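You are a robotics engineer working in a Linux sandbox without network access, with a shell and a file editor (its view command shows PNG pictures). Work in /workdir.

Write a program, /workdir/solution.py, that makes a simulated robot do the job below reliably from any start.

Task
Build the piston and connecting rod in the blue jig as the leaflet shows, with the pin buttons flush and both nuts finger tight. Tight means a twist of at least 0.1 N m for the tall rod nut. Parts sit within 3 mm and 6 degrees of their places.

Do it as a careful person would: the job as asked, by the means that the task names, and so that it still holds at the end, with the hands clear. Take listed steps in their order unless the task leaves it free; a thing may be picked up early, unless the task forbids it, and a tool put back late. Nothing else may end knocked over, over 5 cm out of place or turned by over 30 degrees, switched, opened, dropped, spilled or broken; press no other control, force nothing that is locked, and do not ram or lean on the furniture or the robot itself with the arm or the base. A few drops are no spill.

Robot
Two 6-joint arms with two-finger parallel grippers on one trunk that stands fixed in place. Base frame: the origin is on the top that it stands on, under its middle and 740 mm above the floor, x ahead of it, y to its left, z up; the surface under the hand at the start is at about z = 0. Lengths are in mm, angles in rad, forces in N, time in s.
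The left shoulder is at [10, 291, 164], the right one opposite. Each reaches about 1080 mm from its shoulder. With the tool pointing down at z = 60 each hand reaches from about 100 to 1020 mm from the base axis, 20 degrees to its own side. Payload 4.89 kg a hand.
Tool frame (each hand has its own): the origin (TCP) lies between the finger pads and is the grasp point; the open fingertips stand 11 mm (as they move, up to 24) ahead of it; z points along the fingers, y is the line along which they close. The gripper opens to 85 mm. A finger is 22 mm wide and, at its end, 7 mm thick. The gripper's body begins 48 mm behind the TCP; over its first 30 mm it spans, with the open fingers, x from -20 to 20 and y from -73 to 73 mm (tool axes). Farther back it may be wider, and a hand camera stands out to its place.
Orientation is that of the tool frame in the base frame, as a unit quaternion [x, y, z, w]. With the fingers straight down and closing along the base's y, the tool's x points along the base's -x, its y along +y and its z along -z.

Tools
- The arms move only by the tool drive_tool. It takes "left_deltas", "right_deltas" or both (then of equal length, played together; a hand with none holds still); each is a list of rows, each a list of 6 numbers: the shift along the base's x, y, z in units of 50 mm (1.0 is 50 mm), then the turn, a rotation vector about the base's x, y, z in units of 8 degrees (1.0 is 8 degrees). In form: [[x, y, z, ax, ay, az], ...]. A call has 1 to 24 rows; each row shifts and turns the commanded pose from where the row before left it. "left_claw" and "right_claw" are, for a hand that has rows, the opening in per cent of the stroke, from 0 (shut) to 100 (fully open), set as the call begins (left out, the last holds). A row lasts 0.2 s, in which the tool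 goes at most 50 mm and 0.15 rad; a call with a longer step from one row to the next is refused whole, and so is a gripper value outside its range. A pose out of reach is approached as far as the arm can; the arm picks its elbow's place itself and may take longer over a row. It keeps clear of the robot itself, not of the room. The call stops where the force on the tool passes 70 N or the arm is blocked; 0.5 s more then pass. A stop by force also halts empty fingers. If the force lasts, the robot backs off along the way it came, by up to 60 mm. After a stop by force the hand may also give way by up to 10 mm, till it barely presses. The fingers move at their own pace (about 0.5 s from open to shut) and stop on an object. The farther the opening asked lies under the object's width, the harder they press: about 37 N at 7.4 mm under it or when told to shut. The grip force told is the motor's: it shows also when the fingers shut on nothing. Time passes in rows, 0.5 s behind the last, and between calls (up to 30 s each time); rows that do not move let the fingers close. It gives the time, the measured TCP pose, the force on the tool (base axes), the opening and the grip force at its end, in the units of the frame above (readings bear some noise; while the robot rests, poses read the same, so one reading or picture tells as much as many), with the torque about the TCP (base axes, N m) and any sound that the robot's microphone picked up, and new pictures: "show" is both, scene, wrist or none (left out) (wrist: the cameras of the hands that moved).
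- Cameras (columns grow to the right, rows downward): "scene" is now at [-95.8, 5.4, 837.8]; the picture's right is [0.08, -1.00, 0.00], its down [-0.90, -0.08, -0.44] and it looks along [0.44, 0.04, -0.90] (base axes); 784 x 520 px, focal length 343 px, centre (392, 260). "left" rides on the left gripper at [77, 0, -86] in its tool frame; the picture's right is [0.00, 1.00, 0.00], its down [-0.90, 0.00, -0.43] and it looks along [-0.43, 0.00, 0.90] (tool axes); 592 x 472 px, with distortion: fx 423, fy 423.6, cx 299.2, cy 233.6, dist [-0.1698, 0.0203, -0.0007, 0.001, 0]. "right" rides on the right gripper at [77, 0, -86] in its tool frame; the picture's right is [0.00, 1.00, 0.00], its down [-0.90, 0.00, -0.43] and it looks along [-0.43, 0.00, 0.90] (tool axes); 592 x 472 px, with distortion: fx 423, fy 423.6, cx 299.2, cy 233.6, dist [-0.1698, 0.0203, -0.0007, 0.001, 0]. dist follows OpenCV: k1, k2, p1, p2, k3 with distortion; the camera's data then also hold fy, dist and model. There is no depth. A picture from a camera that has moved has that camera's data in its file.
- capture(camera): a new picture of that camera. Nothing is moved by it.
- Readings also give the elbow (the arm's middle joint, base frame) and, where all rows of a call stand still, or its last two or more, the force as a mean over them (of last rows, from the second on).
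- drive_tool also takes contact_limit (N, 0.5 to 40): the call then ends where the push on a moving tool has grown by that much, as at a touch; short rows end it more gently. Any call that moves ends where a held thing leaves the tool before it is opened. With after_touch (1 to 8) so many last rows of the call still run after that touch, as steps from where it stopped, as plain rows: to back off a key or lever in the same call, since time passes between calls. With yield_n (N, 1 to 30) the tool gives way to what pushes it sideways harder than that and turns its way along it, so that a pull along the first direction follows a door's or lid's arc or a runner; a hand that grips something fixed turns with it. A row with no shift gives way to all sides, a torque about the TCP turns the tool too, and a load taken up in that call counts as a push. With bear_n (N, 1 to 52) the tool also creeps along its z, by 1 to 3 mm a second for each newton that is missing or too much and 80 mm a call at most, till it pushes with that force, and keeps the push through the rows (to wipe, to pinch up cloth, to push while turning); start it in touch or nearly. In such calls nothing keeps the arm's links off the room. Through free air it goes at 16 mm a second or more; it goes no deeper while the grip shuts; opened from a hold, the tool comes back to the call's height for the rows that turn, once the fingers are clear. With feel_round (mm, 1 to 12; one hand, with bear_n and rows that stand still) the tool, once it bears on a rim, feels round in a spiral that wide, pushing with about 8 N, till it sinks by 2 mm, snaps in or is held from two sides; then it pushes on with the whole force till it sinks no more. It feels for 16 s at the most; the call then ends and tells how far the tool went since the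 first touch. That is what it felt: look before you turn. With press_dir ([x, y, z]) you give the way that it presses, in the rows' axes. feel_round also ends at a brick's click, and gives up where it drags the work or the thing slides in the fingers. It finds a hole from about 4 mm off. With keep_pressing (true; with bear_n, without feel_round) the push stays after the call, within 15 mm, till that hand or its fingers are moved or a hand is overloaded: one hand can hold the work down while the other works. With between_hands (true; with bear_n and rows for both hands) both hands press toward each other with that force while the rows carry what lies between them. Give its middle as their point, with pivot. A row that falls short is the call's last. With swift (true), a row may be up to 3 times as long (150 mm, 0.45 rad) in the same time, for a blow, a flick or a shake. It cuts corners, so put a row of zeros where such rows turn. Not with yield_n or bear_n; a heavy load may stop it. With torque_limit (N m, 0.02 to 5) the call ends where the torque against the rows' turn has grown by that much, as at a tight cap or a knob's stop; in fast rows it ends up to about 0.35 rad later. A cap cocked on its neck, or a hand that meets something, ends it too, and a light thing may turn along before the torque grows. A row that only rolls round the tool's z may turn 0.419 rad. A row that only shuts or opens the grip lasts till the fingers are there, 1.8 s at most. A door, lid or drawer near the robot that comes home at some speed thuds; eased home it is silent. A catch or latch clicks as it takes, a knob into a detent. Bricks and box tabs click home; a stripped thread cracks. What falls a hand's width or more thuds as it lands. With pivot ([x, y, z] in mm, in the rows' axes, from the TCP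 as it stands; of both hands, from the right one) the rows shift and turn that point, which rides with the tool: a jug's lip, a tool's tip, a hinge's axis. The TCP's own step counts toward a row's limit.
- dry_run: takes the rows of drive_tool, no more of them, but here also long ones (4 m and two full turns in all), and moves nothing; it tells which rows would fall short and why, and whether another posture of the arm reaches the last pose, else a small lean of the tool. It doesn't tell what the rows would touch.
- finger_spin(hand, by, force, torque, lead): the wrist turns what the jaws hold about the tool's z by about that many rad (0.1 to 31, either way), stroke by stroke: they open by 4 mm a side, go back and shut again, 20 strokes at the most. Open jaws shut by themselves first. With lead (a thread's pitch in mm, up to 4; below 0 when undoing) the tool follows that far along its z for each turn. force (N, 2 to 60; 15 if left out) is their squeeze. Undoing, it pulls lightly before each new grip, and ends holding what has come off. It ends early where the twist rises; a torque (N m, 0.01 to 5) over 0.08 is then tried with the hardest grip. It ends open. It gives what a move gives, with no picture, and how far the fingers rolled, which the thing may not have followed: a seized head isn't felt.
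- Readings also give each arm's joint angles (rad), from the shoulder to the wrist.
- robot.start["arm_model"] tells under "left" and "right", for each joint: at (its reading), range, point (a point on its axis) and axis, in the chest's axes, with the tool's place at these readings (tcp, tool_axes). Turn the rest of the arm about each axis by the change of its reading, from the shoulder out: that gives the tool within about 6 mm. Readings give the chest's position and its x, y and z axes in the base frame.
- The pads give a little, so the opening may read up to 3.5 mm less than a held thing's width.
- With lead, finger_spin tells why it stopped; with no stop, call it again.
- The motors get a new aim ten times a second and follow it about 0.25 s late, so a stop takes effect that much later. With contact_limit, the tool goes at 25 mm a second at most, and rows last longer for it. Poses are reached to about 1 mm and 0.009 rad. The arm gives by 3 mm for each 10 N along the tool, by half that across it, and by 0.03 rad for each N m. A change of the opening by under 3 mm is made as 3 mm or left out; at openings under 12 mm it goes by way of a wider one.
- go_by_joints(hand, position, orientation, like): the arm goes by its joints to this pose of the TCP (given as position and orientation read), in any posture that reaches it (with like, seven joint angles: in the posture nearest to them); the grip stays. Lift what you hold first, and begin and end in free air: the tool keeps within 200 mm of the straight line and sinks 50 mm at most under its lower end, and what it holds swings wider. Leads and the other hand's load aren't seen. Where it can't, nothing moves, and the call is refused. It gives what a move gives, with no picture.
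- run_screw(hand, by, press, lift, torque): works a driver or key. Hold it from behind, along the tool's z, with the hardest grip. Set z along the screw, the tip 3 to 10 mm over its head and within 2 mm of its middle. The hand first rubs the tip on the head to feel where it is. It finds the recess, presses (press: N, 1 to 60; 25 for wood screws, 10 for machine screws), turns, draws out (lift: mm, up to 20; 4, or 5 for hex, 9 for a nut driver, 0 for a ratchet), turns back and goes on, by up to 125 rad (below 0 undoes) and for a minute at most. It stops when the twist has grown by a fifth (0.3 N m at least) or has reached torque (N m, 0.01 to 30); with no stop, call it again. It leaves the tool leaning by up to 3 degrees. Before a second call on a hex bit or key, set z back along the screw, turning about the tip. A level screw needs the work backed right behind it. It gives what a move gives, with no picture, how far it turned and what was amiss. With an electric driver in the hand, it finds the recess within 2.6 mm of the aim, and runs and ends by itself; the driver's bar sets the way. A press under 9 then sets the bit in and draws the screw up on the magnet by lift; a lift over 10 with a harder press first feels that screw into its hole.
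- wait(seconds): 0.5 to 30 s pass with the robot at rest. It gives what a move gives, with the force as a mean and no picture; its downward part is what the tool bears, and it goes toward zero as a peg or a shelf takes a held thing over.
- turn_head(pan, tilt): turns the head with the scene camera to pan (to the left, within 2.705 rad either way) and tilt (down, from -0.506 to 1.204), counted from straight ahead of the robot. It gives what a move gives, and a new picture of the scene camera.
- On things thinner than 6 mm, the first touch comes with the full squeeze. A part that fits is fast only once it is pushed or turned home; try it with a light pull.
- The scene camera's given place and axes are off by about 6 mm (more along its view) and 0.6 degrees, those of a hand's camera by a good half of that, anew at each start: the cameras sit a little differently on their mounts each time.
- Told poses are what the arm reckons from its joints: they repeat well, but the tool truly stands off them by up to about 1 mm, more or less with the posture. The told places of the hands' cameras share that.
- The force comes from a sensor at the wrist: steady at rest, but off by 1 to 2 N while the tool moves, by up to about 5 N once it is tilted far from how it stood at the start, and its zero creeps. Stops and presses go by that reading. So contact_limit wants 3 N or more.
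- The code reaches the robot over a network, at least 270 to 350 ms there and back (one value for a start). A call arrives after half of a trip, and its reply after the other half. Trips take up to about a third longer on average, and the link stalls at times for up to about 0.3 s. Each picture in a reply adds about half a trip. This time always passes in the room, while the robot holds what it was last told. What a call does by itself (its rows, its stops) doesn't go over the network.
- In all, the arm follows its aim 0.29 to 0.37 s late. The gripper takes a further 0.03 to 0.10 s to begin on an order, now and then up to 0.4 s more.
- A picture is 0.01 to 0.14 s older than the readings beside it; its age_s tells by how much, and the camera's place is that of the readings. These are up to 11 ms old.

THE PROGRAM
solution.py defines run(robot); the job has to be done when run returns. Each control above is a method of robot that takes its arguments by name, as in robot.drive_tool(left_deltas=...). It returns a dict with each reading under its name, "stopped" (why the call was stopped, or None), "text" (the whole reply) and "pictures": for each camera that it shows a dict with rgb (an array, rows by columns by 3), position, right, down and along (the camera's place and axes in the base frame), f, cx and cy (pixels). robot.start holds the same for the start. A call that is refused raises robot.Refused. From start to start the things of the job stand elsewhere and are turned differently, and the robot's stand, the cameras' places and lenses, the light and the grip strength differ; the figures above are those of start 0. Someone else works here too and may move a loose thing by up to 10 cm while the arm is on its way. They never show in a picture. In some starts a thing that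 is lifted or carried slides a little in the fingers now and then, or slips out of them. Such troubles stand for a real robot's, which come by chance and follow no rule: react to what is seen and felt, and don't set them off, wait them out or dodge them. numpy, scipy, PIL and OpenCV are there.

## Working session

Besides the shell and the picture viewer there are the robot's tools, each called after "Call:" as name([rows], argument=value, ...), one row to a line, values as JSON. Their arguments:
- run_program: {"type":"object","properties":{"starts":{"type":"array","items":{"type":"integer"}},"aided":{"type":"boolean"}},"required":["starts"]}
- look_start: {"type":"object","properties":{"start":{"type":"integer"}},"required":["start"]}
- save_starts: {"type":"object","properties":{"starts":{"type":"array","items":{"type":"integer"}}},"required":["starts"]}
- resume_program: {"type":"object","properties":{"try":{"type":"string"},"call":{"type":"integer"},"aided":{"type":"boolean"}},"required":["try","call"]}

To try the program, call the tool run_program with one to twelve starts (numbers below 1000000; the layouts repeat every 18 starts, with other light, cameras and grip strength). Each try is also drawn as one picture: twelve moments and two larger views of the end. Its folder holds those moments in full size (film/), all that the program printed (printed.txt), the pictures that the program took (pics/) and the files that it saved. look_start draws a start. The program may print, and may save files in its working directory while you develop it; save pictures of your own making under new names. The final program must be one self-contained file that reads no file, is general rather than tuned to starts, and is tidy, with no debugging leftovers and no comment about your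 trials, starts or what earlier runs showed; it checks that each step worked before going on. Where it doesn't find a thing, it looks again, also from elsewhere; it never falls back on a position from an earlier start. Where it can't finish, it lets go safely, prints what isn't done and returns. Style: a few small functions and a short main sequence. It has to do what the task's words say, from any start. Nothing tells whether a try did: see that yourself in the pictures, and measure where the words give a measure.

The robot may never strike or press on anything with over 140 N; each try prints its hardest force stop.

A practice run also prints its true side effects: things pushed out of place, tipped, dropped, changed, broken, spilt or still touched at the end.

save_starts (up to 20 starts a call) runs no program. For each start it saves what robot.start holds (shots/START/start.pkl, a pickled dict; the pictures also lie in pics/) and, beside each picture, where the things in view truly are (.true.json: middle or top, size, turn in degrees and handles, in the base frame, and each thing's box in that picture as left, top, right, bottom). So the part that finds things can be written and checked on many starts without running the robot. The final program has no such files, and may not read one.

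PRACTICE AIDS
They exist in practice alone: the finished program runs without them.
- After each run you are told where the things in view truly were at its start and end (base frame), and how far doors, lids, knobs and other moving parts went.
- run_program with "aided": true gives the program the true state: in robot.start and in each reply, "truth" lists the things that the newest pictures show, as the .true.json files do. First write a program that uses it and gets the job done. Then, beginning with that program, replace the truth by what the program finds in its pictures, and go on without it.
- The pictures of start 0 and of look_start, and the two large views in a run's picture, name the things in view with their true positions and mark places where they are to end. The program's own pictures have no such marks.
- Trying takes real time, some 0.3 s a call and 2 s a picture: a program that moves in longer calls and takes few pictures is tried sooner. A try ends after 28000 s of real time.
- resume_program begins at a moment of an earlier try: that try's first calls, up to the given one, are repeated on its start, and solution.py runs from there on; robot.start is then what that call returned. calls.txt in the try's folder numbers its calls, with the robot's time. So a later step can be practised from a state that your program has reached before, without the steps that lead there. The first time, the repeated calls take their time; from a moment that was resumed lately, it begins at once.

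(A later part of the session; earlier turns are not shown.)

View /workdir/work/m.png

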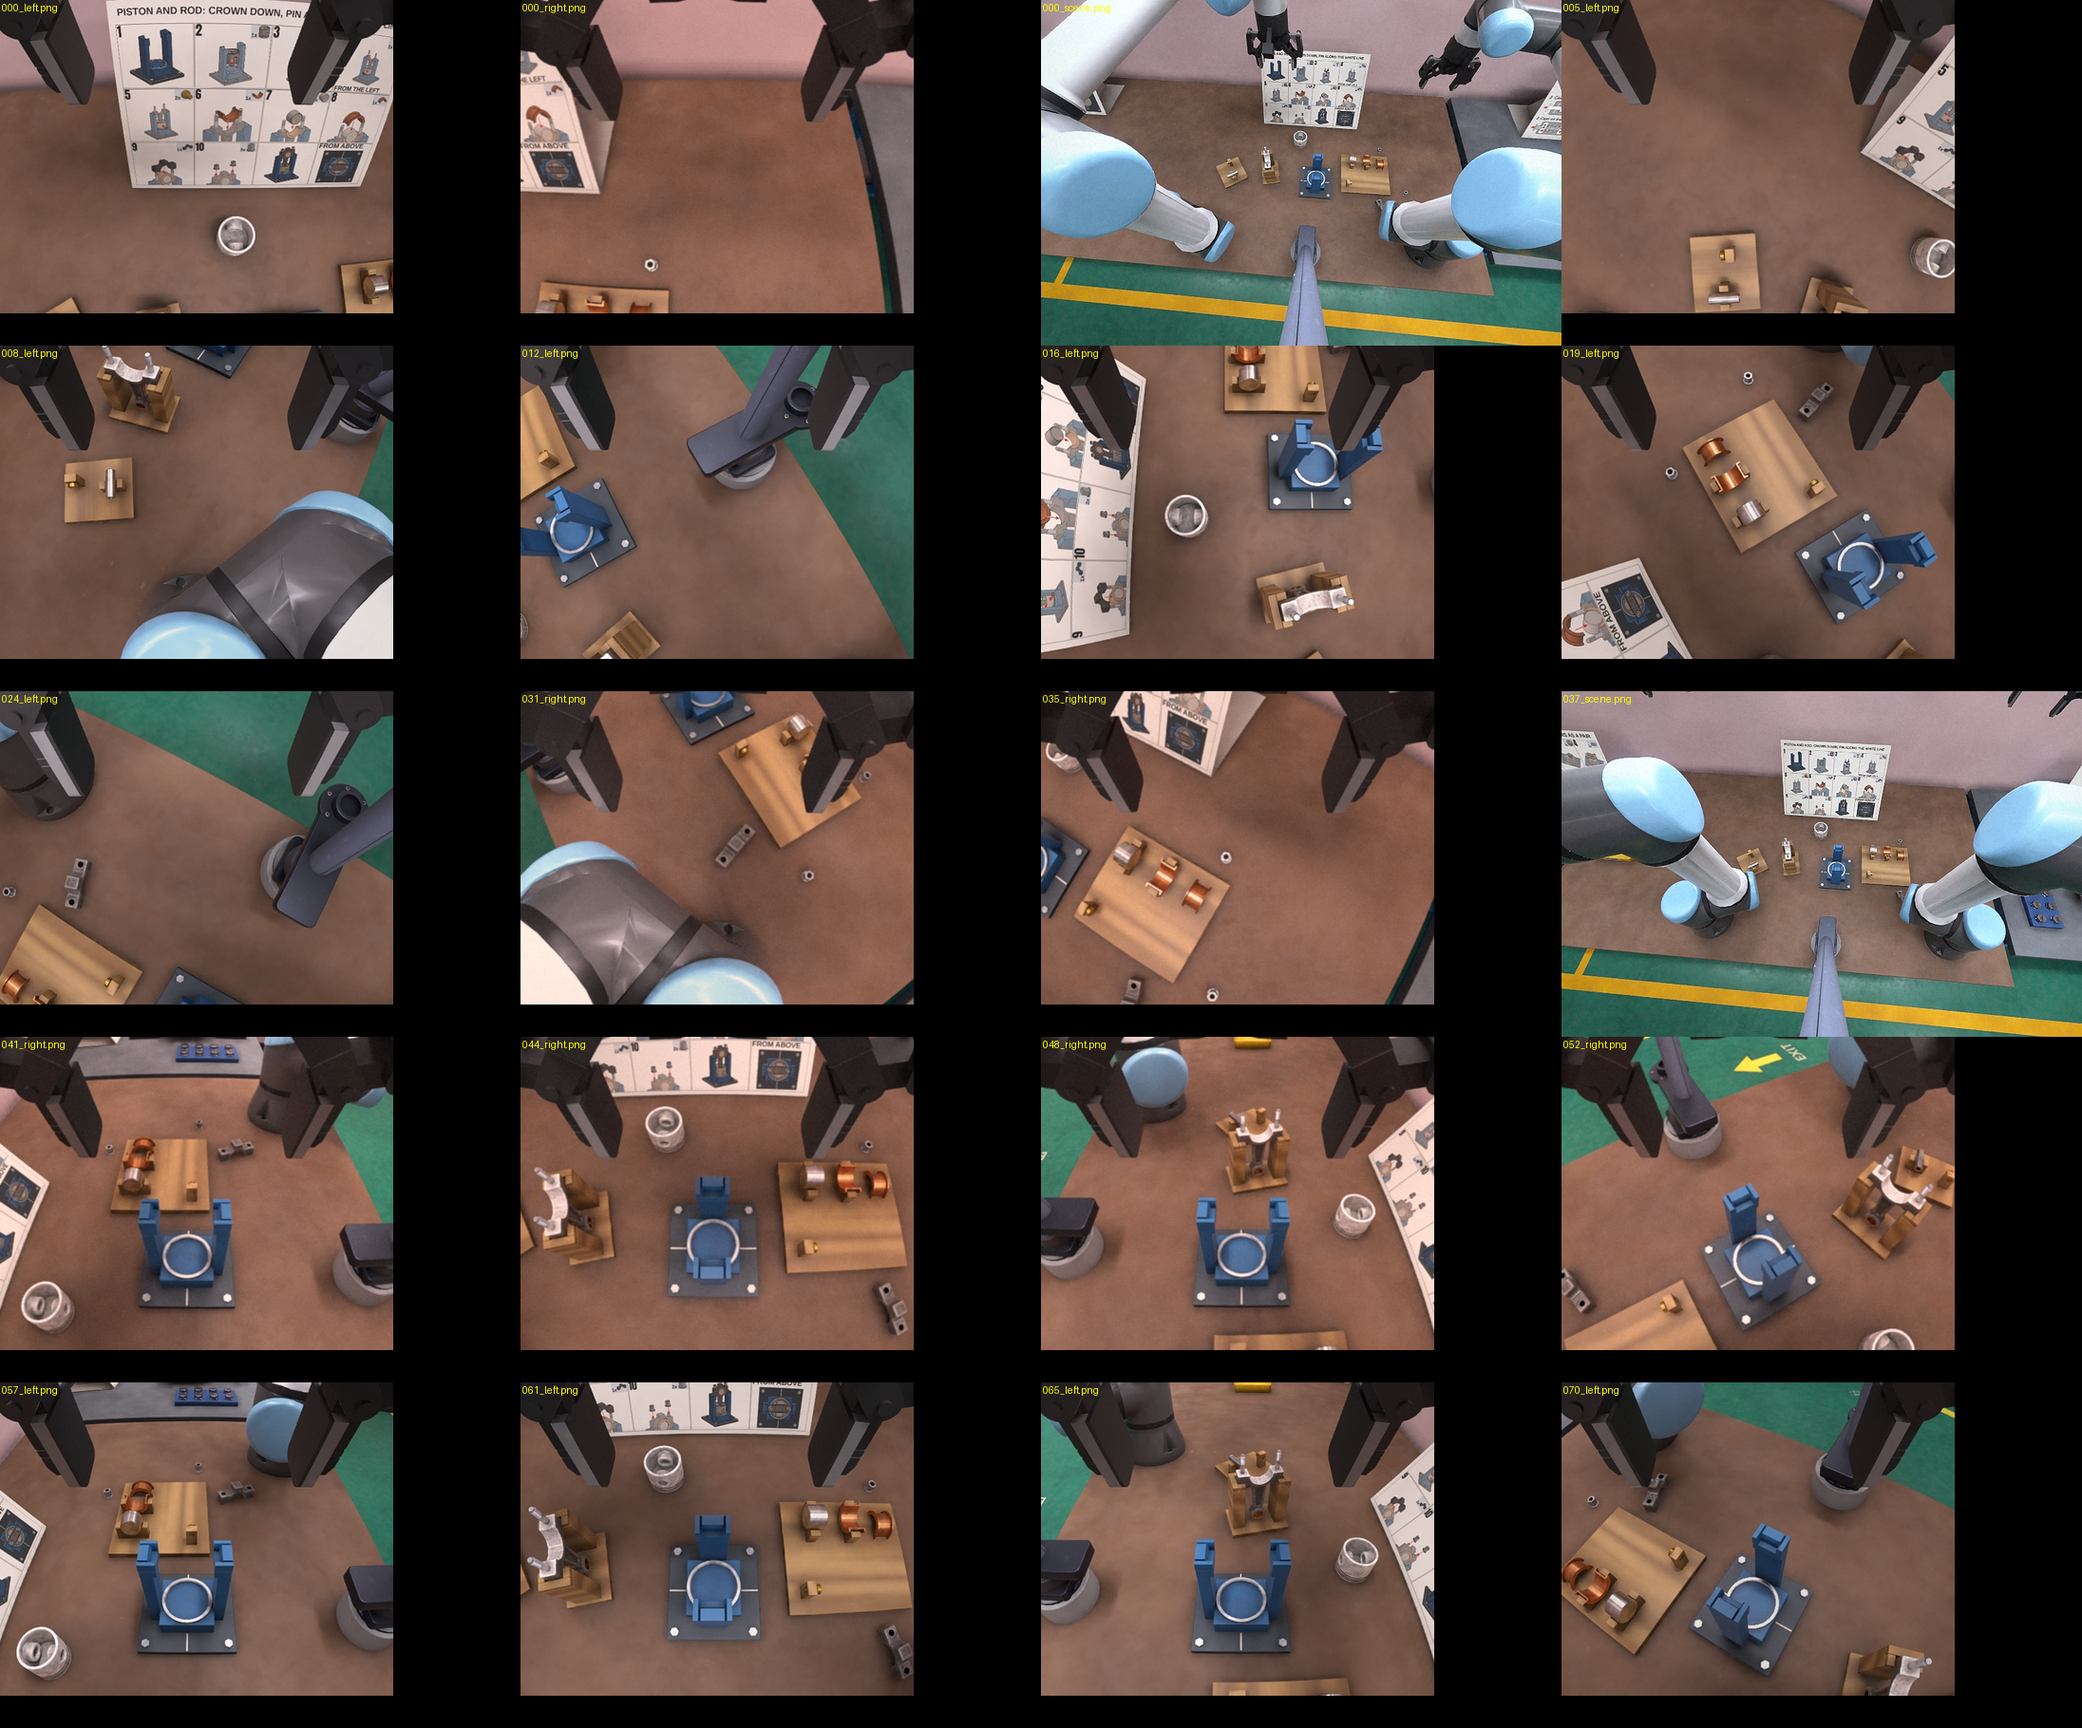

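Call:
run_program(starts=[1,2,3,4,5,6,7,8,9,10,11,12])

```text
start 1: the program ran to its end; ended at 105 s after 61 calls; force stops 0; side effects: none; picture: runs/015_start1/film.png
truly, at the start (base frame, mm): new piston middle [286.0, -147.0, 24.0], turned 133.0 degrees; connecting rod middle [21.0, -158.0, 80.0], turned 87.0 degrees; gudgeon pin middle [205.0, -339.0, 38.0], turned 75.0 degrees; bearing shell middle [197.0, 229.0, 32.0], turned 61.0 degrees; crankpin gauge middle [168.0, 176.0, 44.0], turned 61.0 degrees; bearing shell middle [223.0, 277.0, 24.0], turned 61.0 degrees; rod cap middle [312.0, 190.0, 30.0], turned 161.0 degrees; tall rod nut middle [300.0, 3.0, 8.0], turned -30.0 degrees
truly, at the end (base frame, mm): new piston middle [286.0, -147.0, 24.0], turned 133.0 degrees; connecting rod middle [21.0, -158.0, 80.0], turned 87.0 degrees; gudgeon pin middle [205.0, -339.0, 38.0], turned 75.0 degrees; pin button middle [151.0, -317.0, 38.0], turned -105.0 degrees; pin button middle [249.0, 117.0, 38.0], turned -119.0 degrees; bearing shell middle [197.0, 229.0, 32.0], turned 61.0 degrees; crankpin gauge middle [168.0, 176.0, 44.0], turned 61.0 degrees; bearing shell middle [223.0, 277.0, 24.0], turned 61.0 degrees; rod cap middle [312.0, 190.0, 30.0], turned 161.0 degrees; tall rod nut middle [95.0, -12.0, 7.0], turned 84.0 degrees; tall rod nut middle [300.0, 3.0, 8.0], turned -30.0 degrees; rod rack middle [21.0, -158.0, 51.0], turned 87.0 degrees; bearing board middle [234.0, 203.0, 24.0], turned 61.0 degrees; pin board middle [178.0, -332.0, 24.0], turned 75.0 degrees
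(390, 330) [('left', array([389., 330., 430.]), 8.9)] 0.1
(110, 330) [('left', array([110., 330., 430.]), 12.8)] 0.2
(110, 110) [('left', array([109., 110., 430.]), 16.6)] 0.4
(390, 110) [('left', array([390., 111., 430.]), 20.5)] 0.5
(390, -110) [('left', array([ 390., -111.,  430.]), 23.9)] 0.6
(110, -110) [('left', array([ 109., -110.,  431.]), 32.8)] 0.8
(110, -330) [('right', array([ 111., -330.,  431.]), 47.5)] 0.9
(390, -330) [('right', array([ 391., -328.,  431.]), 51.3)] 1.0
jig [186.02065148 -36.21684611  60.        ]
-80 [('right', array([186., 149., 382.]), 60.1)] 1.2
0 [('right', array([128., -35., 396.]), 64.9)] 1.3
80 [('right', array([ 187., -220.,  382.]), 69.6)] 1.4
150 [('right', array([291., -96., 390.]), 73.5)] 1.5
-80 [('left', array([185., 149., 381.]), 84.5)] 1.6
0 [('left', array([126., -36., 395.]), 89.3)] 1.7
80 [('left', array([ 185., -162.,  408.]), 95.4)] 1.9
-150 [('left', array([289.,  23., 390.]), 104.8)] 2.0

start 2: the program ran to its end; ended at 107 s after 59 calls; force stops 0; side effects: none; picture: runs/015_start2/film.png
truly, at the start (base frame, mm): new piston middle [304.0, -27.0, 24.0], turned -26.0 degrees; connecting rod middle [163.0, -109.0, 80.0], turned 79.0 degrees; gudgeon pin middle [290.0, -243.0, 38.0], turned 95.0 degrees; pin button middle [288.0, 232.0, 38.0], turned -103.0 degrees; bearing shell middle [207.0, 325.0, 32.0], turned 77.0 degrees; crankpin gauge middle [194.0, 266.0, 44.0], turned 77.0 degrees; bearing shell middle [219.0, 378.0, 24.0], turned 77.0 degrees; rod cap middle [180.0, 187.0, 18.0], turned 173.0 degrees; tall rod nut middle [46.0, 80.0, 8.0], turned 29.0 degrees; tall rod nut middle [260.0, 265.0, 20.0], turned 40.0 degrees; blue tappet holder middle [225.0, 832.0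, 8.0], turned 90.0 degrees; rod rack middle [163.0, -109.0, 51.0], turned 79.0 degrees
truly, at the end (base frame, mm): new piston middle [304.0, -27.0, 24.0], turned -26.0 degrees; connecting rod middle [163.0, -109.0, 80.0], turned 79.0 degrees; gudgeon pin middle [290.0, -243.0, 38.0], turned 95.0 degrees; pin button middle [232.0, -240.0, 38.0], turned -85.0 degrees; bearing shell middle [207.0, 325.0, 32.0], turned 77.0 degrees; crankpin gauge middle [194.0, 266.0, 44.0], turned 77.0 degrees; bearing shell middle [219.0, 378.0, 24.0], turned 77.0 degrees; rod cap middle [180.0, 187.0, 18.0], turned 173.0 degrees; tall rod nut middle [46.0, 80.0, 8.0], turned 29.0 degrees; tall rod nut middle [260.0, 265.0, 20.0], turned 40.0 degrees; rod rack middle [163.0, -109.0, 51.0], turned 79.0 degrees; bearing board middle [250.0, 310.0, 24.0], turned 77.0 degrees
(390, 330) [('left', array([391., 329., 430.]), 10.7)] 0.1
(110, 330) [('left', array([112., 330., 430.]), 14.6)] 0.3
(110, 110) [('left', array([111., 110., 430.]), 18.5)] 0.4
(390, 110) [('left', array([390., 110., 430.]), 22.7)] 0.5
(390, -110) [('left', array([ 390., -111.,  430.]), 26.1)] 0.6
(110, -110) [('left', array([ 111., -110.,  431.]), 35.1)] 0.8
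(110, -330) [('right', array([ 110., -331.,  431.]), 49.9)] 1.0
(390, -330) [('right', array([ 390., -330.,  431.]), 53.8)] 1.1
jig [186.76222484  69.92682614  60.        ]
-80 [('right', array([186., 196., 409.]), 63.9)] 1.3
0 [('right', array([126.,  70., 396.]), 68.6)] 1.4
80 [('right', array([ 186., -115.,  381.]), 73.2)] 1.5
150 [('right', array([290.,  11., 390.]), 77.1)] 1.6
-80 [('left', array([188., 255., 380.]), 87.9)] 1.7
0 [('left', array([128.,  69., 395.]), 92.7)] 1.8
80 [('left', array([ 188., -115.,  381.]), 97.3)] 1.9
-150 [('left', array([291., 129., 389.]), 106.7)] 2.0

start 3: the program ran to its end; ended at 102 s after 56 calls; force stops 0; side effects: none; picture: runs/015_start3/film.png
truly, at the start (base frame, mm): new piston middle [142.0, -119.0, 24.0], turned 124.0 degrees; connecting rod middle [263.0, 80.0, 80.0], turned -61.0 degrees; gudgeon pin middle [167.0, 249.0, 38.0], turned -72.0 degrees; bearing shell middle [347.0, -320.0, 32.0], turned -94.0 degrees; crankpin gauge middle [351.0, -260.0, 44.0], turned -94.0 degrees; bearing shell middle [344.0, -375.0, 24.0], turned -94.0 degrees; rod cap middle [418.0, -158.0, 18.0], turned 48.0 degrees; tall rod nut middle [417.0, -410.0, 8.0], turned -5.0 degrees; leaflet middle [648.0, -185.0, 133.0], turned -85.0 degrees; rod rack middle [263.0, 80.0, 51.0], turned -61.0 degrees; bearing board middle [303.0, -312.0, 24.0], turned -94.0 degrees
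truly, at the end (base frame, mm): new piston middle [142.0, -119.0, 24.0], turned 124.0 degrees; connecting rod middle [263.0, 80.0, 80.0], turned -61.0 degrees; gudgeon pin middle [167.0, 249.0, 38.0], turned -72.0 degrees; pin button middle [252.0, -241.0, 38.0], turned 86.0 degrees; bearing shell middle [347.0, -320.0, 32.0], turned -94.0 degrees; crankpin gauge middle [351.0, -260.0, 44.0], turned -94.0 degrees; bearing shell middle [344.0, -375.0, 24.0], turned -94.0 degrees; rod cap middle [418.0, -158.0, 18.0], turned 48.0 degrees; tall rod nut middle [417.0, -410.0, 8.0], turned -5.0 degrees; rod rack middle [263.0, 80.0, 51.0], turned -61.0 degrees; bearing board middle [303.0, -312.0, 24.0], turned -94.0 degrees; leaflet middle [648.0, -185.0, 133.0], turned -85.0 degrees; pin board middle [193.0, 258.0, 24.0], turned -72.0 degrees
(390, 330) [('left', array([389., 329., 431.]), 7.3)] 0.1
(110, 330) [('left', array([110., 329., 431.]), 12.7)] 0.2
(110, 110) [('left', array([109., 110., 431.]), 16.5)] 0.4
(390, 110) [('left', array([390., 110., 430.]), 20.3)] 0.5
(390, -110) [('left', array([ 390., -110.,  431.]), 23.7)] 0.6
(110, -110) [('left', array([ 110., -110.,  430.]), 32.4)] 0.8
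(110, -330) [('right', array([ 110., -330.,  431.]), 47.0)] 1.0
(390, -330) [('right', array([ 390., -329.,  431.]), 50.7)] 1.1
jig [258.48632631 -69.92647213  60.        ]
-80 [('right', array([259., 116., 381.]), 59.0)] 1.2
0 [('right', array([199., -69., 396.]), 63.5)] 1.3
80 [('right', array([ 258., -254.,  382.]), 68.1)] 1.4
150 [('right', array([ 361., -129.,  389.]), 71.8)] 1.5
-80 [('left', array([258., 114., 381.]), 82.5)] 1.6
0 [('left', array([200., -70., 396.]), 87.1)] 1.7
80 [('left', array([ 257., -255.,  381.]), 91.6)] 1.8
-150 [('left', array([362., -11., 390.]), 100.9)] 1.9

start 4: the program ran to its end; ended at 104 s after 56 calls; force stops 0; side effects: none; picture: runs/015_start4/film.png
truly, at the start (base frame, mm): new piston middle [383.0, -116.0, 24.0], turned -15.0 degrees; connecting rod middle [321.0, 81.0, 80.0], turned -118.0 degrees; gudgeon pin middle [253.0, 270.0, 38.0], turned -82.0 degrees; bearing shell middle [386.0, -299.0, 32.0], turned -77.0 degrees; crankpin gauge middle [372.0, -240.0, 44.0], turned -77.0 degrees; bearing shell middle [399.0, -352.0, 24.0], turned -77.0 degrees; rod cap middle [225.0, -123.0, 28.0], turned -124.0 degrees; tall rod nut middle [200.0, -199.0, 8.0], turned -103.0 degrees; tall rod nut middle [302.0, -123.0, 18.0], turned 97.0 degrees; leaflet middle [564.0, 27.0, 133.0], turned -90.0 degrees; rod rack middle [321.0, 81.0, 51.0], turned -118.0 degrees
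truly, at the end (base frame, mm): new piston middle [383.0, -116.0, 24.0], turned -15.0 degrees; connecting rod middle [321.0, 81.0, 80.0], turned -118.0 degrees; gudgeon pin middle [253.0, 270.0, 38.0], turned -82.0 degrees; pin button middle [272.0, -251.0, 38.0], turned 103.0 degrees; bearing shell middle [386.0, -299.0, 32.0], turned -77.0 degrees; crankpin gauge middle [372.0, -240.0, 44.0], turned -77.0 degrees; bearing shell middle [399.0, -352.0, 24.0], turned -77.0 degrees; rod cap middle [225.0, -123.0, 28.0], turned -124.0 degrees; tall rod nut middle [200.0, -199.0, 8.0], turned -103.0 degrees; tall rod nut middle [302.0, -123.0, 18.0], turned 97.0 degrees; rod rack middle [321.0, 81.0, 51.0], turned -118.0 degrees; leaflet middle [564.0, 27.0, 133.0], turned -90.0 degrees; bearing board middle [341.0, -304.0, 24.0], turned -77.0 degrees; pin board middle [281.0, 273.0, 24.0], turned -82.0 degrees
(390, 330) [('left', array([390., 331., 430.]), 5.7)] 0.1
(110, 330) [('left', array([110., 330., 430.]), 10.5)] 0.2
(110, 110) [('left', array([110., 111., 430.]), 14.5)] 0.3
(390, 110) [('left', array([390., 111., 430.]), 18.6)] 0.4
(390, -110) [('left', array([ 390., -110.,  430.]), 22.2)] 0.5
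(110, -110) [('left', array([ 110., -109.,  431.]), 31.2)] 0.7
(110, -330) [('right', array([ 111., -331.,  431.]), 46.3)] 0.9
(390, -330) [('right', array([ 390., -330.,  430.]), 50.4)] 1.1
jig [269.24598664 -67.03680292  60.        ]
-80 [('right', array([269., 118., 382.]), 59.2)] 1.2
0 [('right', array([210., -67., 395.]), 64.0)] 1.3
80 [('right', array([ 270., -253.,  381.]), 68.8)] 1.4
150 [('right', array([ 374., -128.,  389.]), 72.7)] 1.5
-80 [('left', array([269., 119., 381.]), 83.8)] 1.6
0 [('left', array([210., -66., 395.]), 88.7)] 1.7
80 [('left', array([ 269., -251.,  381.]), 93.5)] 1.8
-150 [('left', array([373.,  -7., 389.]), 103.1)] 1.9

start 5: the program ran to its end; ended at 110 s after 62 calls; force stops 0; side effects: none; picture: runs/015_start5/film.png
truly, at the start (base frame, mm): new piston middle [54.0, 191.0, 24.0], turned -127.0 degrees; connecting rod middle [165.0, 136.0, 80.0], turned -84.0 degrees; gudgeon pin middle [191.0, 311.0, 38.0], turned -63.0 degrees; bearing shell middle [283.0, -280.0, 32.0], turned -85.0 degrees; crankpin gauge middle [277.0, -220.0, 44.0], turned -85.0 degrees; bearing shell middle [288.0, -335.0, 24.0], turned -85.0 degrees; rod cap middle [369.0, -367.0, 10.0], turned 58.0 degrees; tall rod nut middle [114.0, -99.0, 8.0], turned -126.0 degrees; tall rod nut middle [63.0, -286.0, 8.0], turned 90.0 degrees; leaflet middle [498.0, -55.0, 133.0], turned -105.0 degrees
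truly, at the end (base frame, mm): new piston middle [54.0, 191.0, 24.0], turned -127.0 degrees; connecting rod middle [165.0, 136.0, 80.0], turned -84.0 degrees; gudgeon pin middle [191.0, 311.0, 38.0], turned -63.0 degrees; pin button middle [177.0, -217.0, 38.0], turned 95.0 degrees; bearing shell middle [283.0, -280.0, 32.0], turned -85.0 degrees; crankpin gauge middle [277.0, -220.0, 44.0], turned -85.0 degrees; bearing shell middle [288.0, -335.0, 24.0], turned -85.0 degrees; rod cap middle [369.0, -367.0, 10.0], turned 58.0 degrees; tall rod nut middle [114.0, -99.0, 8.0], turned -126.0 degrees; tall rod nut middle [63.0, -286.0, 8.0], turned 90.0 degrees; rod rack middle [165.0, 136.0, 51.0], turned -84.0 degrees; leaflet middle [498.0, -55.0, 133.0], turned -105.0 degrees; bearing board middle [238.0, -279.0, 24.0], turned -85.0 degrees; pin board middle [216.0, 324.0, 24.0], turned -63.0 degrees
(390, 330) [('left', array([391., 330., 430.]), 6.8)] 0.1
(110, 330) [('left', array([111., 330., 431.]), 12.4)] 0.2
(110, 110) [('left', array([111., 111., 430.]), 16.6)] 0.3
(390, 110) [('left', array([391., 110., 430.]), 20.6)] 0.4
(390, -110) [('left', array([ 391., -110.,  430.]), 24.2)] 0.5
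(110, -110) [('left', array([ 110., -110.,  430.]), 33.5)] 0.7
(110, -330) [('right', array([ 110., -330.,  432.]), 48.5)] 1.0
(390, -330) [('right', array([ 390., -330.,  432.]), 52.5)] 1.1
jig [176.50564269 -13.96763626  60.        ]
-80 [('right', array([176., 170., 381.]), 62.0)] 1.2
0 [('right', array([117., -14., 396.]), 66.8)] 1.3
80 [('right', array([ 176., -199.,  382.]), 71.7)] 1.4
150 [('right', array([280., -74., 390.]), 75.8)] 1.5
-80 [('left', array([177., 171., 381.]), 87.0)] 1.6
0 [('left', array([118., -14., 395.]), 91.9)] 1.7
80 [('left', array([ 177., -141.,  408.]), 99.1)] 1.9
-150 [('left', array([281.,  46., 389.]), 108.8)] 2.1

start 6: the program ran to its end; ended at 105 s after 56 calls; force stops 0; side effects: none; picture: runs/015_start6/film.png
truly, at the start (base frame, mm): new piston middle [153.0, -171.0, 24.0], turned -35.0 degrees; connecting rod middle [225.0, 116.0, 80.0], turned -68.0 degrees; gudgeon pin middle [149.0, 248.0, 38.0], turned -63.0 degrees; bearing shell middle [357.0, -289.0, 32.0], turned -88.0 degrees; crankpin gauge middle [355.0, -229.0, 44.0], turned -88.0 degrees; bearing shell middle [359.0, -344.0, 24.0], turned -88.0 degrees; rod cap middle [194.0, -267.0, 18.0], turned 43.0 degrees; tall rod nut middle [428.0, -286.0, 8.0], turned 157.0 degrees; tall rod nut middle [408.0, -87.0, 8.0], turned 41.0 degrees; leaflet middle [574.0, 52.0, 133.0], turned -99.0 degrees
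truly, at the end (base frame, mm): new piston middle [153.0, -171.0, 24.0], turned -35.0 degrees; connecting rod middle [225.0, 116.0, 80.0], turned -68.0 degrees; gudgeon pin middle [149.0, 248.0, 38.0], turned -63.0 degrees; pin button middle [204.0, 268.0, 38.0], turned 117.0 degrees; pin button middle [254.0, -221.0, 38.0], turned 92.0 degrees; bearing shell middle [357.0, -289.0, 32.0], turned -88.0 degrees; crankpin gauge middle [355.0, -229.0, 44.0], turned -88.0 degrees; bearing shell middle [359.0, -344.0, 24.0], turned -88.0 degrees; rod cap middle [194.0, -267.0, 18.0], turned 43.0 degrees; tall rod nut middle [428.0, -286.0, 8.0], turned 157.0 degrees; tall rod nut middle [408.0, -87.0, 8.0], turned 41.0 degrees; rod rack middle [225.0, 116.0, 51.0], turned -68.0 degrees; leaflet middle [574.0, 52.0, 133.0], turned -99.0 degrees; pin board middle [174.0, 261.0, 24.0], turned -63.0 degrees; bearing board middle [312.0, -286.0, 24.0], turned -88.0 degrees
(390, 330) [('left', array([390., 332., 431.]), 6.9)] 0.1
(110, 330) [('left', array([110., 330., 430.]), 12.5)] 0.3
(110, 110) [('left', array([110., 111., 430.]), 16.4)] 0.3
(390, 110) [('left', array([390., 110., 430.]), 20.4)] 0.4
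(390, -110) [('left', array([ 390., -109.,  430.]), 23.9)] 0.6
(110, -110) [('left', array([ 110., -109.,  431.]), 33.0)] 0.7
(110, -330) [('right', array([ 111., -332.,  431.]), 47.8)] 0.9
(390, -330) [('right', array([ 390., -330.,  431.]), 51.8)] 1.0
jig [270.13150484  -8.4043795   60.        ]
-80 [('right', array([271., 176., 381.]), 60.7)] 1.2
0 [('right', array([211.,  -9., 396.]), 65.4)] 1.2
80 [('right', array([ 270., -194.,  381.]), 70.1)] 1.3
150 [('right', array([374., -69., 390.]), 74.0)] 1.4
-80 [('left', array([270., 177., 381.]), 85.0)] 1.6
0 [('left', array([212.,  -8., 396.]), 89.8)] 1.7
80 [('left', array([ 270., -192.,  382.]), 94.5)] 1.8
-150 [('left', array([374.,  51., 390.]), 104.1)] 1.9

start 7: the program ran to its end; ended at 100 s after 56 calls; force stops 0; side effects: none; picture: runs/015_start7/film.png
truly, at the start (base frame, mm): new piston middle [406.0, -26.0, 24.0], turned -57.0 degrees; connecting rod middle [360.0, 136.0, 80.0], turned -69.0 degrees; gudgeon pin middle [197.0, 313.0, 38.0], turned -64.0 degrees; pin button middle [321.0, -191.0, 38.0], turned 86.0 degrees; bearing shell middle [416.0, -270.0, 32.0], turned -93.0 degrees; crankpin gauge middle [420.0, -210.0, 44.0], turned -93.0 degrees; bearing shell middle [413.0, -324.0, 24.0], turned -93.0 degrees; rod cap middle [334.0, -132.0, 24.0], turned -153.0 degrees; tall rod nut middle [318.0, -48.0, 18.0], turned -35.0 degrees; tall rod nut middle [165.0, -33.0, 8.0], turned -109.0 degrees; leaflet middle [623.0, 23.0, 133.0], turned -97.0 degrees; rod rack middle [360.0, 136.0, 51.0], turned -69.0 degrees
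truly, at the end (base frame, mm): new piston middle [406.0, -26.0, 24.0], turned -57.0 degrees; connecting rod middle [360.0, 136.0, 80.0], turned -69.0 degrees; gudgeon pin middle [197.0, 313.0, 38.0], turned -64.0 degrees; pin button middle [321.0, -191.0, 38.0], turned 86.0 degrees; bearing shell middle [416.0, -270.0, 32.0], turned -93.0 degrees; crankpin gauge middle [420.0, -210.0, 44.0], turned -93.0 degrees; bearing shell middle [413.0, -324.0, 24.0], turned -93.0 degrees; rod cap middle [334.0, -132.0, 24.0], turned -153.0 degrees; tall rod nut middle [318.0, -48.0, 18.0], turned -35.0 degrees; tall rod nut middle [165.0, -33.0, 8.0], turned -109.0 degrees; rod rack middle [360.0, 136.0, 51.0], turned -69.0 degrees; leaflet middle [623.0, 23.0, 133.0], turned -97.0 degrees; bearing board middle [371.0, -262.0, 24.0], turned -93.0 degrees; pin board middle [222.0, 325.0, 24.0], turned -64.0 degrees
(390, 330) [('left', array([389., 330., 430.]), 5.6)] 0.1
(110, 330) [('left', array([110., 331., 431.]), 10.3)] 0.3
(110, 110) [('left', array([109., 111., 430.]), 14.1)] 0.4
(390, 110) [('left', array([390., 111., 430.]), 17.9)] 0.5
(390, -110) [('left', array([ 389., -109.,  430.]), 21.3)] 0.6
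(110, -110) [('left', array([ 109., -109.,  430.]), 30.2)] 0.8
(110, -330) [('right', array([ 111., -330.,  431.]), 44.8)] 1.0
(390, -330) [('right', array([ 391., -330.,  430.]), 48.6)] 1.0
jig [269.76405565 -11.44335122  60.        ]
-80 [('right', array([270., 173., 381.]), 57.2)] 1.2
0 [('right', array([212., -12., 396.]), 62.0)] 1.3
80 [('right', array([ 270., -196.,  382.]), 66.6)] 1.4
150 [('right', array([374., -71., 390.]), 70.5)] 1.4
-80 [('left', array([269., 174., 381.]), 81.3)] 1.6
0 [('left', array([211., -11., 395.]), 85.9)] 1.7
80 [('left', array([ 269., -196.,  381.]), 90.5)] 1.7
-150 [('left', array([373.,  49., 388.]), 99.8)] 1.8

start 8: the program ran to its end; ended at 104 s after 56 calls; force stops 0; side effects: none; picture: runs/015_start8/film.png
truly, at the start (base frame, mm): new piston middle [408.0, 103.0, 24.0], turned 49.0 degrees; connecting rod middle [176.0, 213.0, 80.0], turned -112.0 degrees; gudgeon pin middle [354.0, 254.0, 38.0], turned -96.0 degrees; pin button middle [411.0, 241.0, 38.0], turned 84.0 degrees; bearing shell middle [212.0, -197.0, 32.0], turned -81.0 degrees; crankpin gauge middle [203.0, -137.0, 44.0], turned -81.0 degrees; bearing shell middle [221.0, -251.0, 24.0], turned -81.0 degrees; rod cap middle [144.0, -53.0, 18.0], turned 73.0 degrees; tall rod nut middle [146.0, -139.0, 20.0], turned -32.0 degrees; tall rod nut middle [379.0, -169.0, 8.0], turned 49.0 degrees; leaflet middle [589.0, 89.0, 133.0], turned -93.0 degrees; pin board middle [382.0, 252.0, 24.0], turned -96.0 degrees
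truly, at the end (base frame, mm): new piston middle [408.0, 103.0, 24.0], turned 49.0 degrees; connecting rod middle [184.0, 213.0, 80.0], turned -117.0 degrees; gudgeon pin middle [354.0, 254.0, 38.0], turned -96.0 degrees; pin button middle [102.0, -140.0, 38.0], turned 99.0 degrees; bearing shell middle [212.0, -197.0, 32.0], turned -81.0 degrees; crankpin gauge middle [203.0, -137.0, 44.0], turned -81.0 degrees; bearing shell middle [221.0, -251.0, 24.0], turned -81.0 degrees; rod cap middle [144.0, -53.0, 18.0], turned 73.0 degrees; tall rod nut middle [146.0, -139.0, 20.0], turned -32.0 degrees; tall rod nut middle [379.0, -169.0, 8.0], turned 49.0 degrees; rod rack middle [184.0, 213.0, 51.0], turned -117.0 degrees; bearing board middle [167.0, -199.0, 24.0], turned -81.0 degrees; pin board middle [382.0, 252.0, 24.0], turned -96.0 degrees; leaflet middle [589.0, 89.0, 133.0], turned -93.0 degrees
(390, 330) [('left', array([389., 330., 431.]), 5.6)] 0.1
(110, 330) [('left', array([109., 330., 430.]), 10.4)] 0.2
(110, 110) [('left', array([109., 109., 430.]), 14.4)] 0.3
(390, 110) [('left', array([389., 110., 430.]), 18.4)] 0.4
(390, -110) [('left', array([ 388., -111.,  430.]), 21.9)] 0.5
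(110, -110) [('left', array([ 110., -110.,  430.]), 31.0)] 0.7
(110, -330) [('right', array([ 111., -330.,  431.]), 46.1)] 0.9
(390, -330) [('right', array([ 391., -329.,  431.]), 50.2)] 1.0
jig [217.29123654  21.07181894  60.        ]
-80 [('right', array([218., 207., 382.]), 59.5)] 1.2
0 [('right', array([159.,  21., 396.]), 64.2)] 1.3
80 [('right', array([ 217., -162.,  382.]), 69.0)] 1.3
150 [('right', array([322., -38., 390.]), 72.9)] 1.4
-80 [('left', array([217., 206., 381.]), 84.1)] 1.5
0 [('left', array([158.,  22., 396.]), 88.8)] 1.6
80 [('left', array([ 217., -164.,  381.]), 93.6)] 1.7
-150 [('left', array([320.,  81., 389.]), 103.2)] 1.8

start 9: the program ran to its end; ended at 102 s after 56 calls; force stops 0; side effects: none; picture: runs/015_start9/film.png
truly, at the start (base frame, mm): new piston middle [353.0, -77.0, 24.0], turned 132.0 degrees; connecting rod middle [381.0, 88.0, 80.0], turned -125.0 degrees; gudgeon pin middle [268.0, 299.0, 38.0], turned -67.0 degrees; bearing shell middle [349.0, -297.0, 32.0], turned -93.0 degrees; crankpin gauge middle [352.0, -237.0, 44.0], turned -93.0 degrees; bearing shell middle [346.0, -352.0, 24.0], turned -93.0 degrees; rod cap middle [402.0, -415.0, 18.0], turned -55.0 degrees; tall rod nut middle [198.0, -128.0, 8.0], turned 94.0 degrees; leaflet middle [615.0, 71.0, 133.0], turned -90.0 degrees; rod rack middle [381.0, 88.0, 51.0], turned -125.0 degrees
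truly, at the end (base frame, mm): new piston middle [353.0, -77.0, 24.0], turned 132.0 degrees; connecting rod middle [381.0, 88.0, 80.0], turned -125.0 degrees; gudgeon pin middle [268.0, 299.0, 38.0], turned -67.0 degrees; pin button middle [253.0, -219.0, 38.0], turned 87.0 degrees; bearing shell middle [349.0, -297.0, 32.0], turned -93.0 degrees; crankpin gauge middle [352.0, -237.0, 44.0], turned -93.0 degrees; bearing shell middle [346.0, -352.0, 24.0], turned -93.0 degrees; rod cap middle [402.0, -415.0, 18.0], turned -55.0 degrees; tall rod nut middle [198.0, -128.0, 8.0], turned 94.0 degrees; tall rod nut middle [160.0, -321.0, 8.0], turned 121.0 degrees; rod rack middle [381.0, 88.0, 51.0], turned -125.0 degrees; bearing board middle [304.0, -290.0, 24.0], turned -93.0 degrees; pin board middle [294.0, 310.0, 24.0], turned -67.0 degrees; leaflet middle [615.0, 71.0, 133.0], turned -90.0 degrees
(390, 330) [('left', array([391., 329., 431.]), 6.7)] 0.1
(110, 330) [('left', array([111., 330., 430.]), 12.2)] 0.2
(110, 110) [('left', array([110., 109., 431.]), 16.0)] 0.3
(390, 110) [('left', array([391., 109., 431.]), 19.8)] 0.4
(390, -110) [('left', array([ 390., -111.,  431.]), 23.1)] 0.5
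(110, -110) [('left', array([ 111., -110.,  430.]), 31.8)] 0.7
(110, -330) [('right', array([ 108., -330.,  431.]), 46.3)] 0.9
(390, -330) [('right', array([ 389., -330.,  431.]), 50.1)] 1.0
jig [206.06484998 -11.04584838  60.        ]
-80 [('right', array([205., 174., 382.]), 58.8)] 1.2
0 [('right', array([146., -11., 396.]), 63.4)] 1.3
80 [('right', array([ 206., -196.,  382.]), 67.9)] 1.4
150 [('right', array([308., -71., 390.]), 71.8)] 1.5
-80 [('left', array([207., 173., 381.]), 82.5)] 1.6
0 [('left', array([148., -12., 396.]), 87.0)] 1.7
80 [('left', array([ 206., -196.,  381.]), 91.6)] 1.8
-150 [('left', array([311.,  48., 390.]), 100.9)] 1.9

start 10: the program ran to its end; ended at 105 s after 56 calls; force stops 0; side effects: none; picture: runs/015_start10/film.png
truly, at the start (base frame, mm): new piston middle [127.0, 129.0, 24.0], turned 13.0 degrees; connecting rod middle [305.0, 127.0, 80.0], turned -106.0 degrees; gudgeon pin middle [206.0, 251.0, 38.0], turned -93.0 degrees; bearing shell middle [373.0, -257.0, 32.0], turned -91.0 degrees; crankpin gauge middle [374.0, -197.0, 44.0], turned -91.0 degrees; bearing shell middle [372.0, -312.0, 24.0], turned -91.0 degrees; rod cap middle [289.0, -111.0, 18.0], turned 58.0 degrees; tall rod nut middle [198.0, -208.0, 8.0], turned -109.0 degrees; leaflet middle [575.0, 97.0, 133.0], turned -103.0 degrees; rod rack middle [305.0, 127.0, 51.0], turned -106.0 degrees
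truly, at the end (base frame, mm): new piston middle [127.0, 129.0, 24.0], turned 13.0 degrees; connecting rod middle [305.0, 127.0, 80.0], turned -106.0 degrees; gudgeon pin middle [206.0, 251.0, 38.0], turned -93.0 degrees; pin button middle [264.0, 241.0, 38.0], turned 87.0 degrees; pin button middle [274.0, -183.0, 38.0], turned 89.0 degrees; bearing shell middle [373.0, -257.0, 32.0], turned -91.0 degrees; crankpin gauge middle [374.0, -197.0, 44.0], turned -91.0 degrees; bearing shell middle [372.0, -312.0, 24.0], turned -91.0 degrees; rod cap middle [289.0, -111.0, 18.0], turned 58.0 degrees; tall rod nut middle [198.0, -208.0, 8.0], turned -109.0 degrees; tall rod nut middle [281.0, -393.0, 8.0], turned -171.0 degrees; rod rack middle [305.0, 127.0, 51.0], turned -106.0 degrees; leaflet middle [575.0, 97.0, 133.0], turned -103.0 degrees; bearing board middle [328.0, -251.0, 24.0], turned -91.0 degrees; pin board middle [234.0, 250.0, 24.0], turned -93.0 degrees
(390, 330) [('left', array([391., 330., 430.]), 6.0)] 0.1
(110, 330) [('left', array([111., 331., 431.]), 10.8)] 0.2
(110, 110) [('left', array([110., 111., 430.]), 14.9)] 0.4
(390, 110) [('left', array([391., 110., 431.]), 19.1)] 0.5
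(390, -110) [('left', array([ 391., -110.,  431.]), 22.7)] 0.6
(110, -110) [('left', array([ 111., -110.,  430.]), 32.1)] 0.8
(110, -330) [('right', array([ 110., -332.,  431.]), 47.2)] 1.0
(390, -330) [('right', array([ 390., -330.,  432.]), 51.2)] 1.1
jig [263.5744931  -21.76591452  60.        ]
-80 [('right', array([264., 162., 381.]), 60.2)] 1.3
0 [('right', array([205., -22., 397.]), 65.1)] 1.4
80 [('right', array([ 264., -208.,  381.]), 69.9)] 1.5
150 [('right', array([367., -82., 391.]), 74.0)] 1.5
-80 [('left', array([264., 163., 382.]), 85.2)] 1.7
0 [('left', array([206., -21., 396.]), 90.1)] 1.8
80 [('left', array([ 264., -206.,  380.]), 95.0)] 1.9
-150 [('left', array([368.,  39., 389.]), 104.7)] 2.0

start 11: the program ran to its end; ended at 102 s after 58 calls; force stops 0; side effects: none; picture: runs/015_start11/film.png
truly, at the start (base frame, mm): new piston middle [81.0, -158.0, 24.0], turned 172.0 degrees; connecting rod middle [388.0, 71.0, 80.0], turned -99.0 degrees; gudgeon pin middle [171.0, 258.0, 38.0], turned -83.0 degrees; pin button middle [311.0, -231.0, 38.0], turned 95.0 degrees; bearing shell middle [417.0, -295.0, 32.0], turned -85.0 degrees; crankpin gauge middle [412.0, -235.0, 44.0], turned -85.0 degrees; bearing shell middle [422.0, -349.0, 24.0], turned -85.0 degrees; rod cap middle [321.0, -46.0, 23.0], turned -50.0 degrees; tall rod nut middle [183.0, -126.0, 18.0], turned -142.0 degrees; tall rod nut middle [230.0, -141.0, 8.0], turned 8.0 degrees; leaflet middle [605.0, -89.0, 133.0], turned -92.0 degrees; rod rack middle [388.0, 71.0, 51.0], turned -99.0 degrees; bearing board middle [372.0, -294.0, 24.0], turned -85.0 degrees
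truly, at the end (base frame, mm): new piston middle [81.0, -158.0, 24.0], turned 172.0 degrees; connecting rod middle [388.0, 71.0, 80.0], turned -99.0 degrees; gudgeon pin middle [171.0, 258.0, 38.0], turned -83.0 degrees; pin button middle [311.0, -231.0, 38.0], turned 95.0 degrees; bearing shell middle [417.0, -295.0, 32.0], turned -85.0 degrees; crankpin gauge middle [412.0, -235.0, 44.0], turned -85.0 degrees; bearing shell middle [422.0, -349.0, 24.0], turned -85.0 degrees; rod cap middle [321.0, -46.0, 23.0], turned -50.0 degrees; tall rod nut middle [183.0, -126.0, 18.0], turned -142.0 degrees; tall rod nut middle [230.0, -141.0, 8.0], turned 8.0 degrees; rod rack middle [388.0, 71.0, 51.0], turned -99.0 degrees; bearing board middle [372.0, -294.0, 24.0], turned -85.0 degrees; leaflet middle [605.0, -89.0, 133.0], turned -92.0 degrees; pin board middle [199.0, 261.0, 24.0], turned -83.0 degrees
(390, 330) [('left', array([390., 330., 431.]), 5.7)] 0.1
(110, 330) [('left', array([110., 331., 431.]), 10.4)] 0.2
(110, 110) [('left', array([110., 110., 430.]), 14.3)] 0.3
(390, 110) [('left', array([388., 110., 431.]), 18.3)] 0.4
(390, -110) [('left', array([ 389., -110.,  430.]), 21.7)] 0.5
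(110, -110) [('left', array([ 109., -109.,  430.]), 30.6)] 0.7
(110, -330) [('right', array([ 110., -331.,  431.]), 45.1)] 0.9
(390, -330) [('right', array([ 391., -329.,  430.]), 48.9)] 1.0
jig [203.80532485 -76.80255245  60.        ]
-80 [('right', array([205., 108., 382.]), 57.5)] 1.2
0 [('right', array([146., -77., 396.]), 62.1)] 1.3
80 [('right', array([ 205., -261.,  382.]), 66.8)] 1.4
150 [('right', array([ 308., -137.,  391.]), 70.6)] 1.4
-80 [('left', array([203., 109., 380.]), 81.6)] 1.6
0 [('left', array([144., -77., 395.]), 86.2)] 1.7
80 [('left', array([ 203., -203.,  408.]), 91.5)] 1.9
-150 [('left', array([306., -16., 390.]), 100.9)] 2.0

start 12: the program ran to its end; ended at 102 s after 56 calls; force stops 0; side effects: none; picture: runs/015_start12/film.png
truly, at the start (base frame, mm): new piston middle [458.0, 214.0, 24.0], turned 92.0 degrees; connecting rod middle [294.0, 87.0, 80.0], turned -101.0 degrees; gudgeon pin middle [184.0, 248.0, 38.0], turned -90.0 degrees; bearing shell middle [286.0, -311.0, 32.0], turned -91.0 degrees; crankpin gauge middle [287.0, -251.0, 44.0], turned -91.0 degrees; bearing shell middle [285.0, -366.0, 24.0], turned -91.0 degrees; rod cap middle [312.0, -456.0, 18.0], turned -32.0 degrees; tall rod nut middle [139.0, -64.0, 7.0], turned 92.0 degrees; tall rod nut middle [327.0, -46.0, 8.0], turned -133.0 degrees; leaflet middle [550.0, -61.0, 133.0], turned -94.0 degrees; rod rack middle [294.0, 87.0, 51.0], turned -101.0 degrees
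truly, at the end (base frame, mm): new piston middle [458.0, 214.0, 24.0], turned 92.0 degrees; connecting rod middle [294.0, 87.0, 80.0], turned -101.0 degrees; gudgeon pin middle [184.0, 248.0, 38.0], turned -90.0 degrees; pin button middle [188.0, -236.0, 38.0], turned 89.0 degrees; bearing shell middle [286.0, -311.0, 32.0], turned -91.0 degrees; crankpin gauge middle [287.0, -251.0, 44.0], turned -91.0 degrees; bearing shell middle [285.0, -366.0, 24.0], turned -91.0 degrees; rod cap middle [312.0, -456.0, 18.0], turned -32.0 degrees; tall rod nut middle [139.0, -64.0, 7.0], turned 92.0 degrees; tall rod nut middle [327.0, -46.0, 8.0], turned -133.0 degrees; rod rack middle [294.0, 87.0, 51.0], turned -101.0 degrees; leaflet middle [550.0, -61.0, 133.0], turned -94.0 degrees; bearing board middle [241.0, -305.0, 24.0], turned -91.0 degrees; pin board middle [212.0, 248.0, 24.0], turned -90.0 degrees
(390, 330) [('left', array([390., 331., 430.]), 6.2)] 0.1
(110, 330) [('left', array([111., 331., 431.]), 11.6)] 0.2
(110, 110) [('left', array([110., 111., 431.]), 15.5)] 0.3
(390, 110) [('left', array([391., 111., 431.]), 19.3)] 0.4
(390, -110) [('left', array([ 390., -110.,  430.]), 22.8)] 0.5
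(110, -110) [('left', array([ 111., -109.,  431.]), 31.7)] 0.7
(110, -330) [('right', array([ 111., -331.,  432.]), 46.2)] 0.9
(390, -330) [('right', array([ 390., -330.,  431.]), 50.0)] 1.0
jig [225.37753148 -64.12399388  60.        ]
-80 [('right', array([225., 119., 382.]), 58.5)] 1.1
0 [('right', array([167., -65., 396.]), 63.2)] 1.2
80 [('right', array([ 225., -250.,  381.]), 67.8)] 1.3
150 [('right', array([ 329., -125.,  391.]), 71.6)] 1.4
-80 [('left', array([226., 122., 381.]), 82.4)] 1.5
0 [('left', array([166., -63., 395.]), 87.0)] 1.6
80 [('left', array([ 226., -248.,  381.]), 91.7)] 1.7
-150 [('left', array([330.,  -3., 389.]), 101.1)] 1.8
```

```bash
ls /workdir/runs
```

```text
002_start0
003_start0
004_start0
005_start0
006_start0
007_start0
008_start0
009_start0
010_start0
011_start0
012_start0
013_start0
014_start0
015_start1
015_start10
015_start11
015_start12
015_start2
015_start3
015_start4
015_start5
015_start6
015_start7
015_start8
015_start9
```

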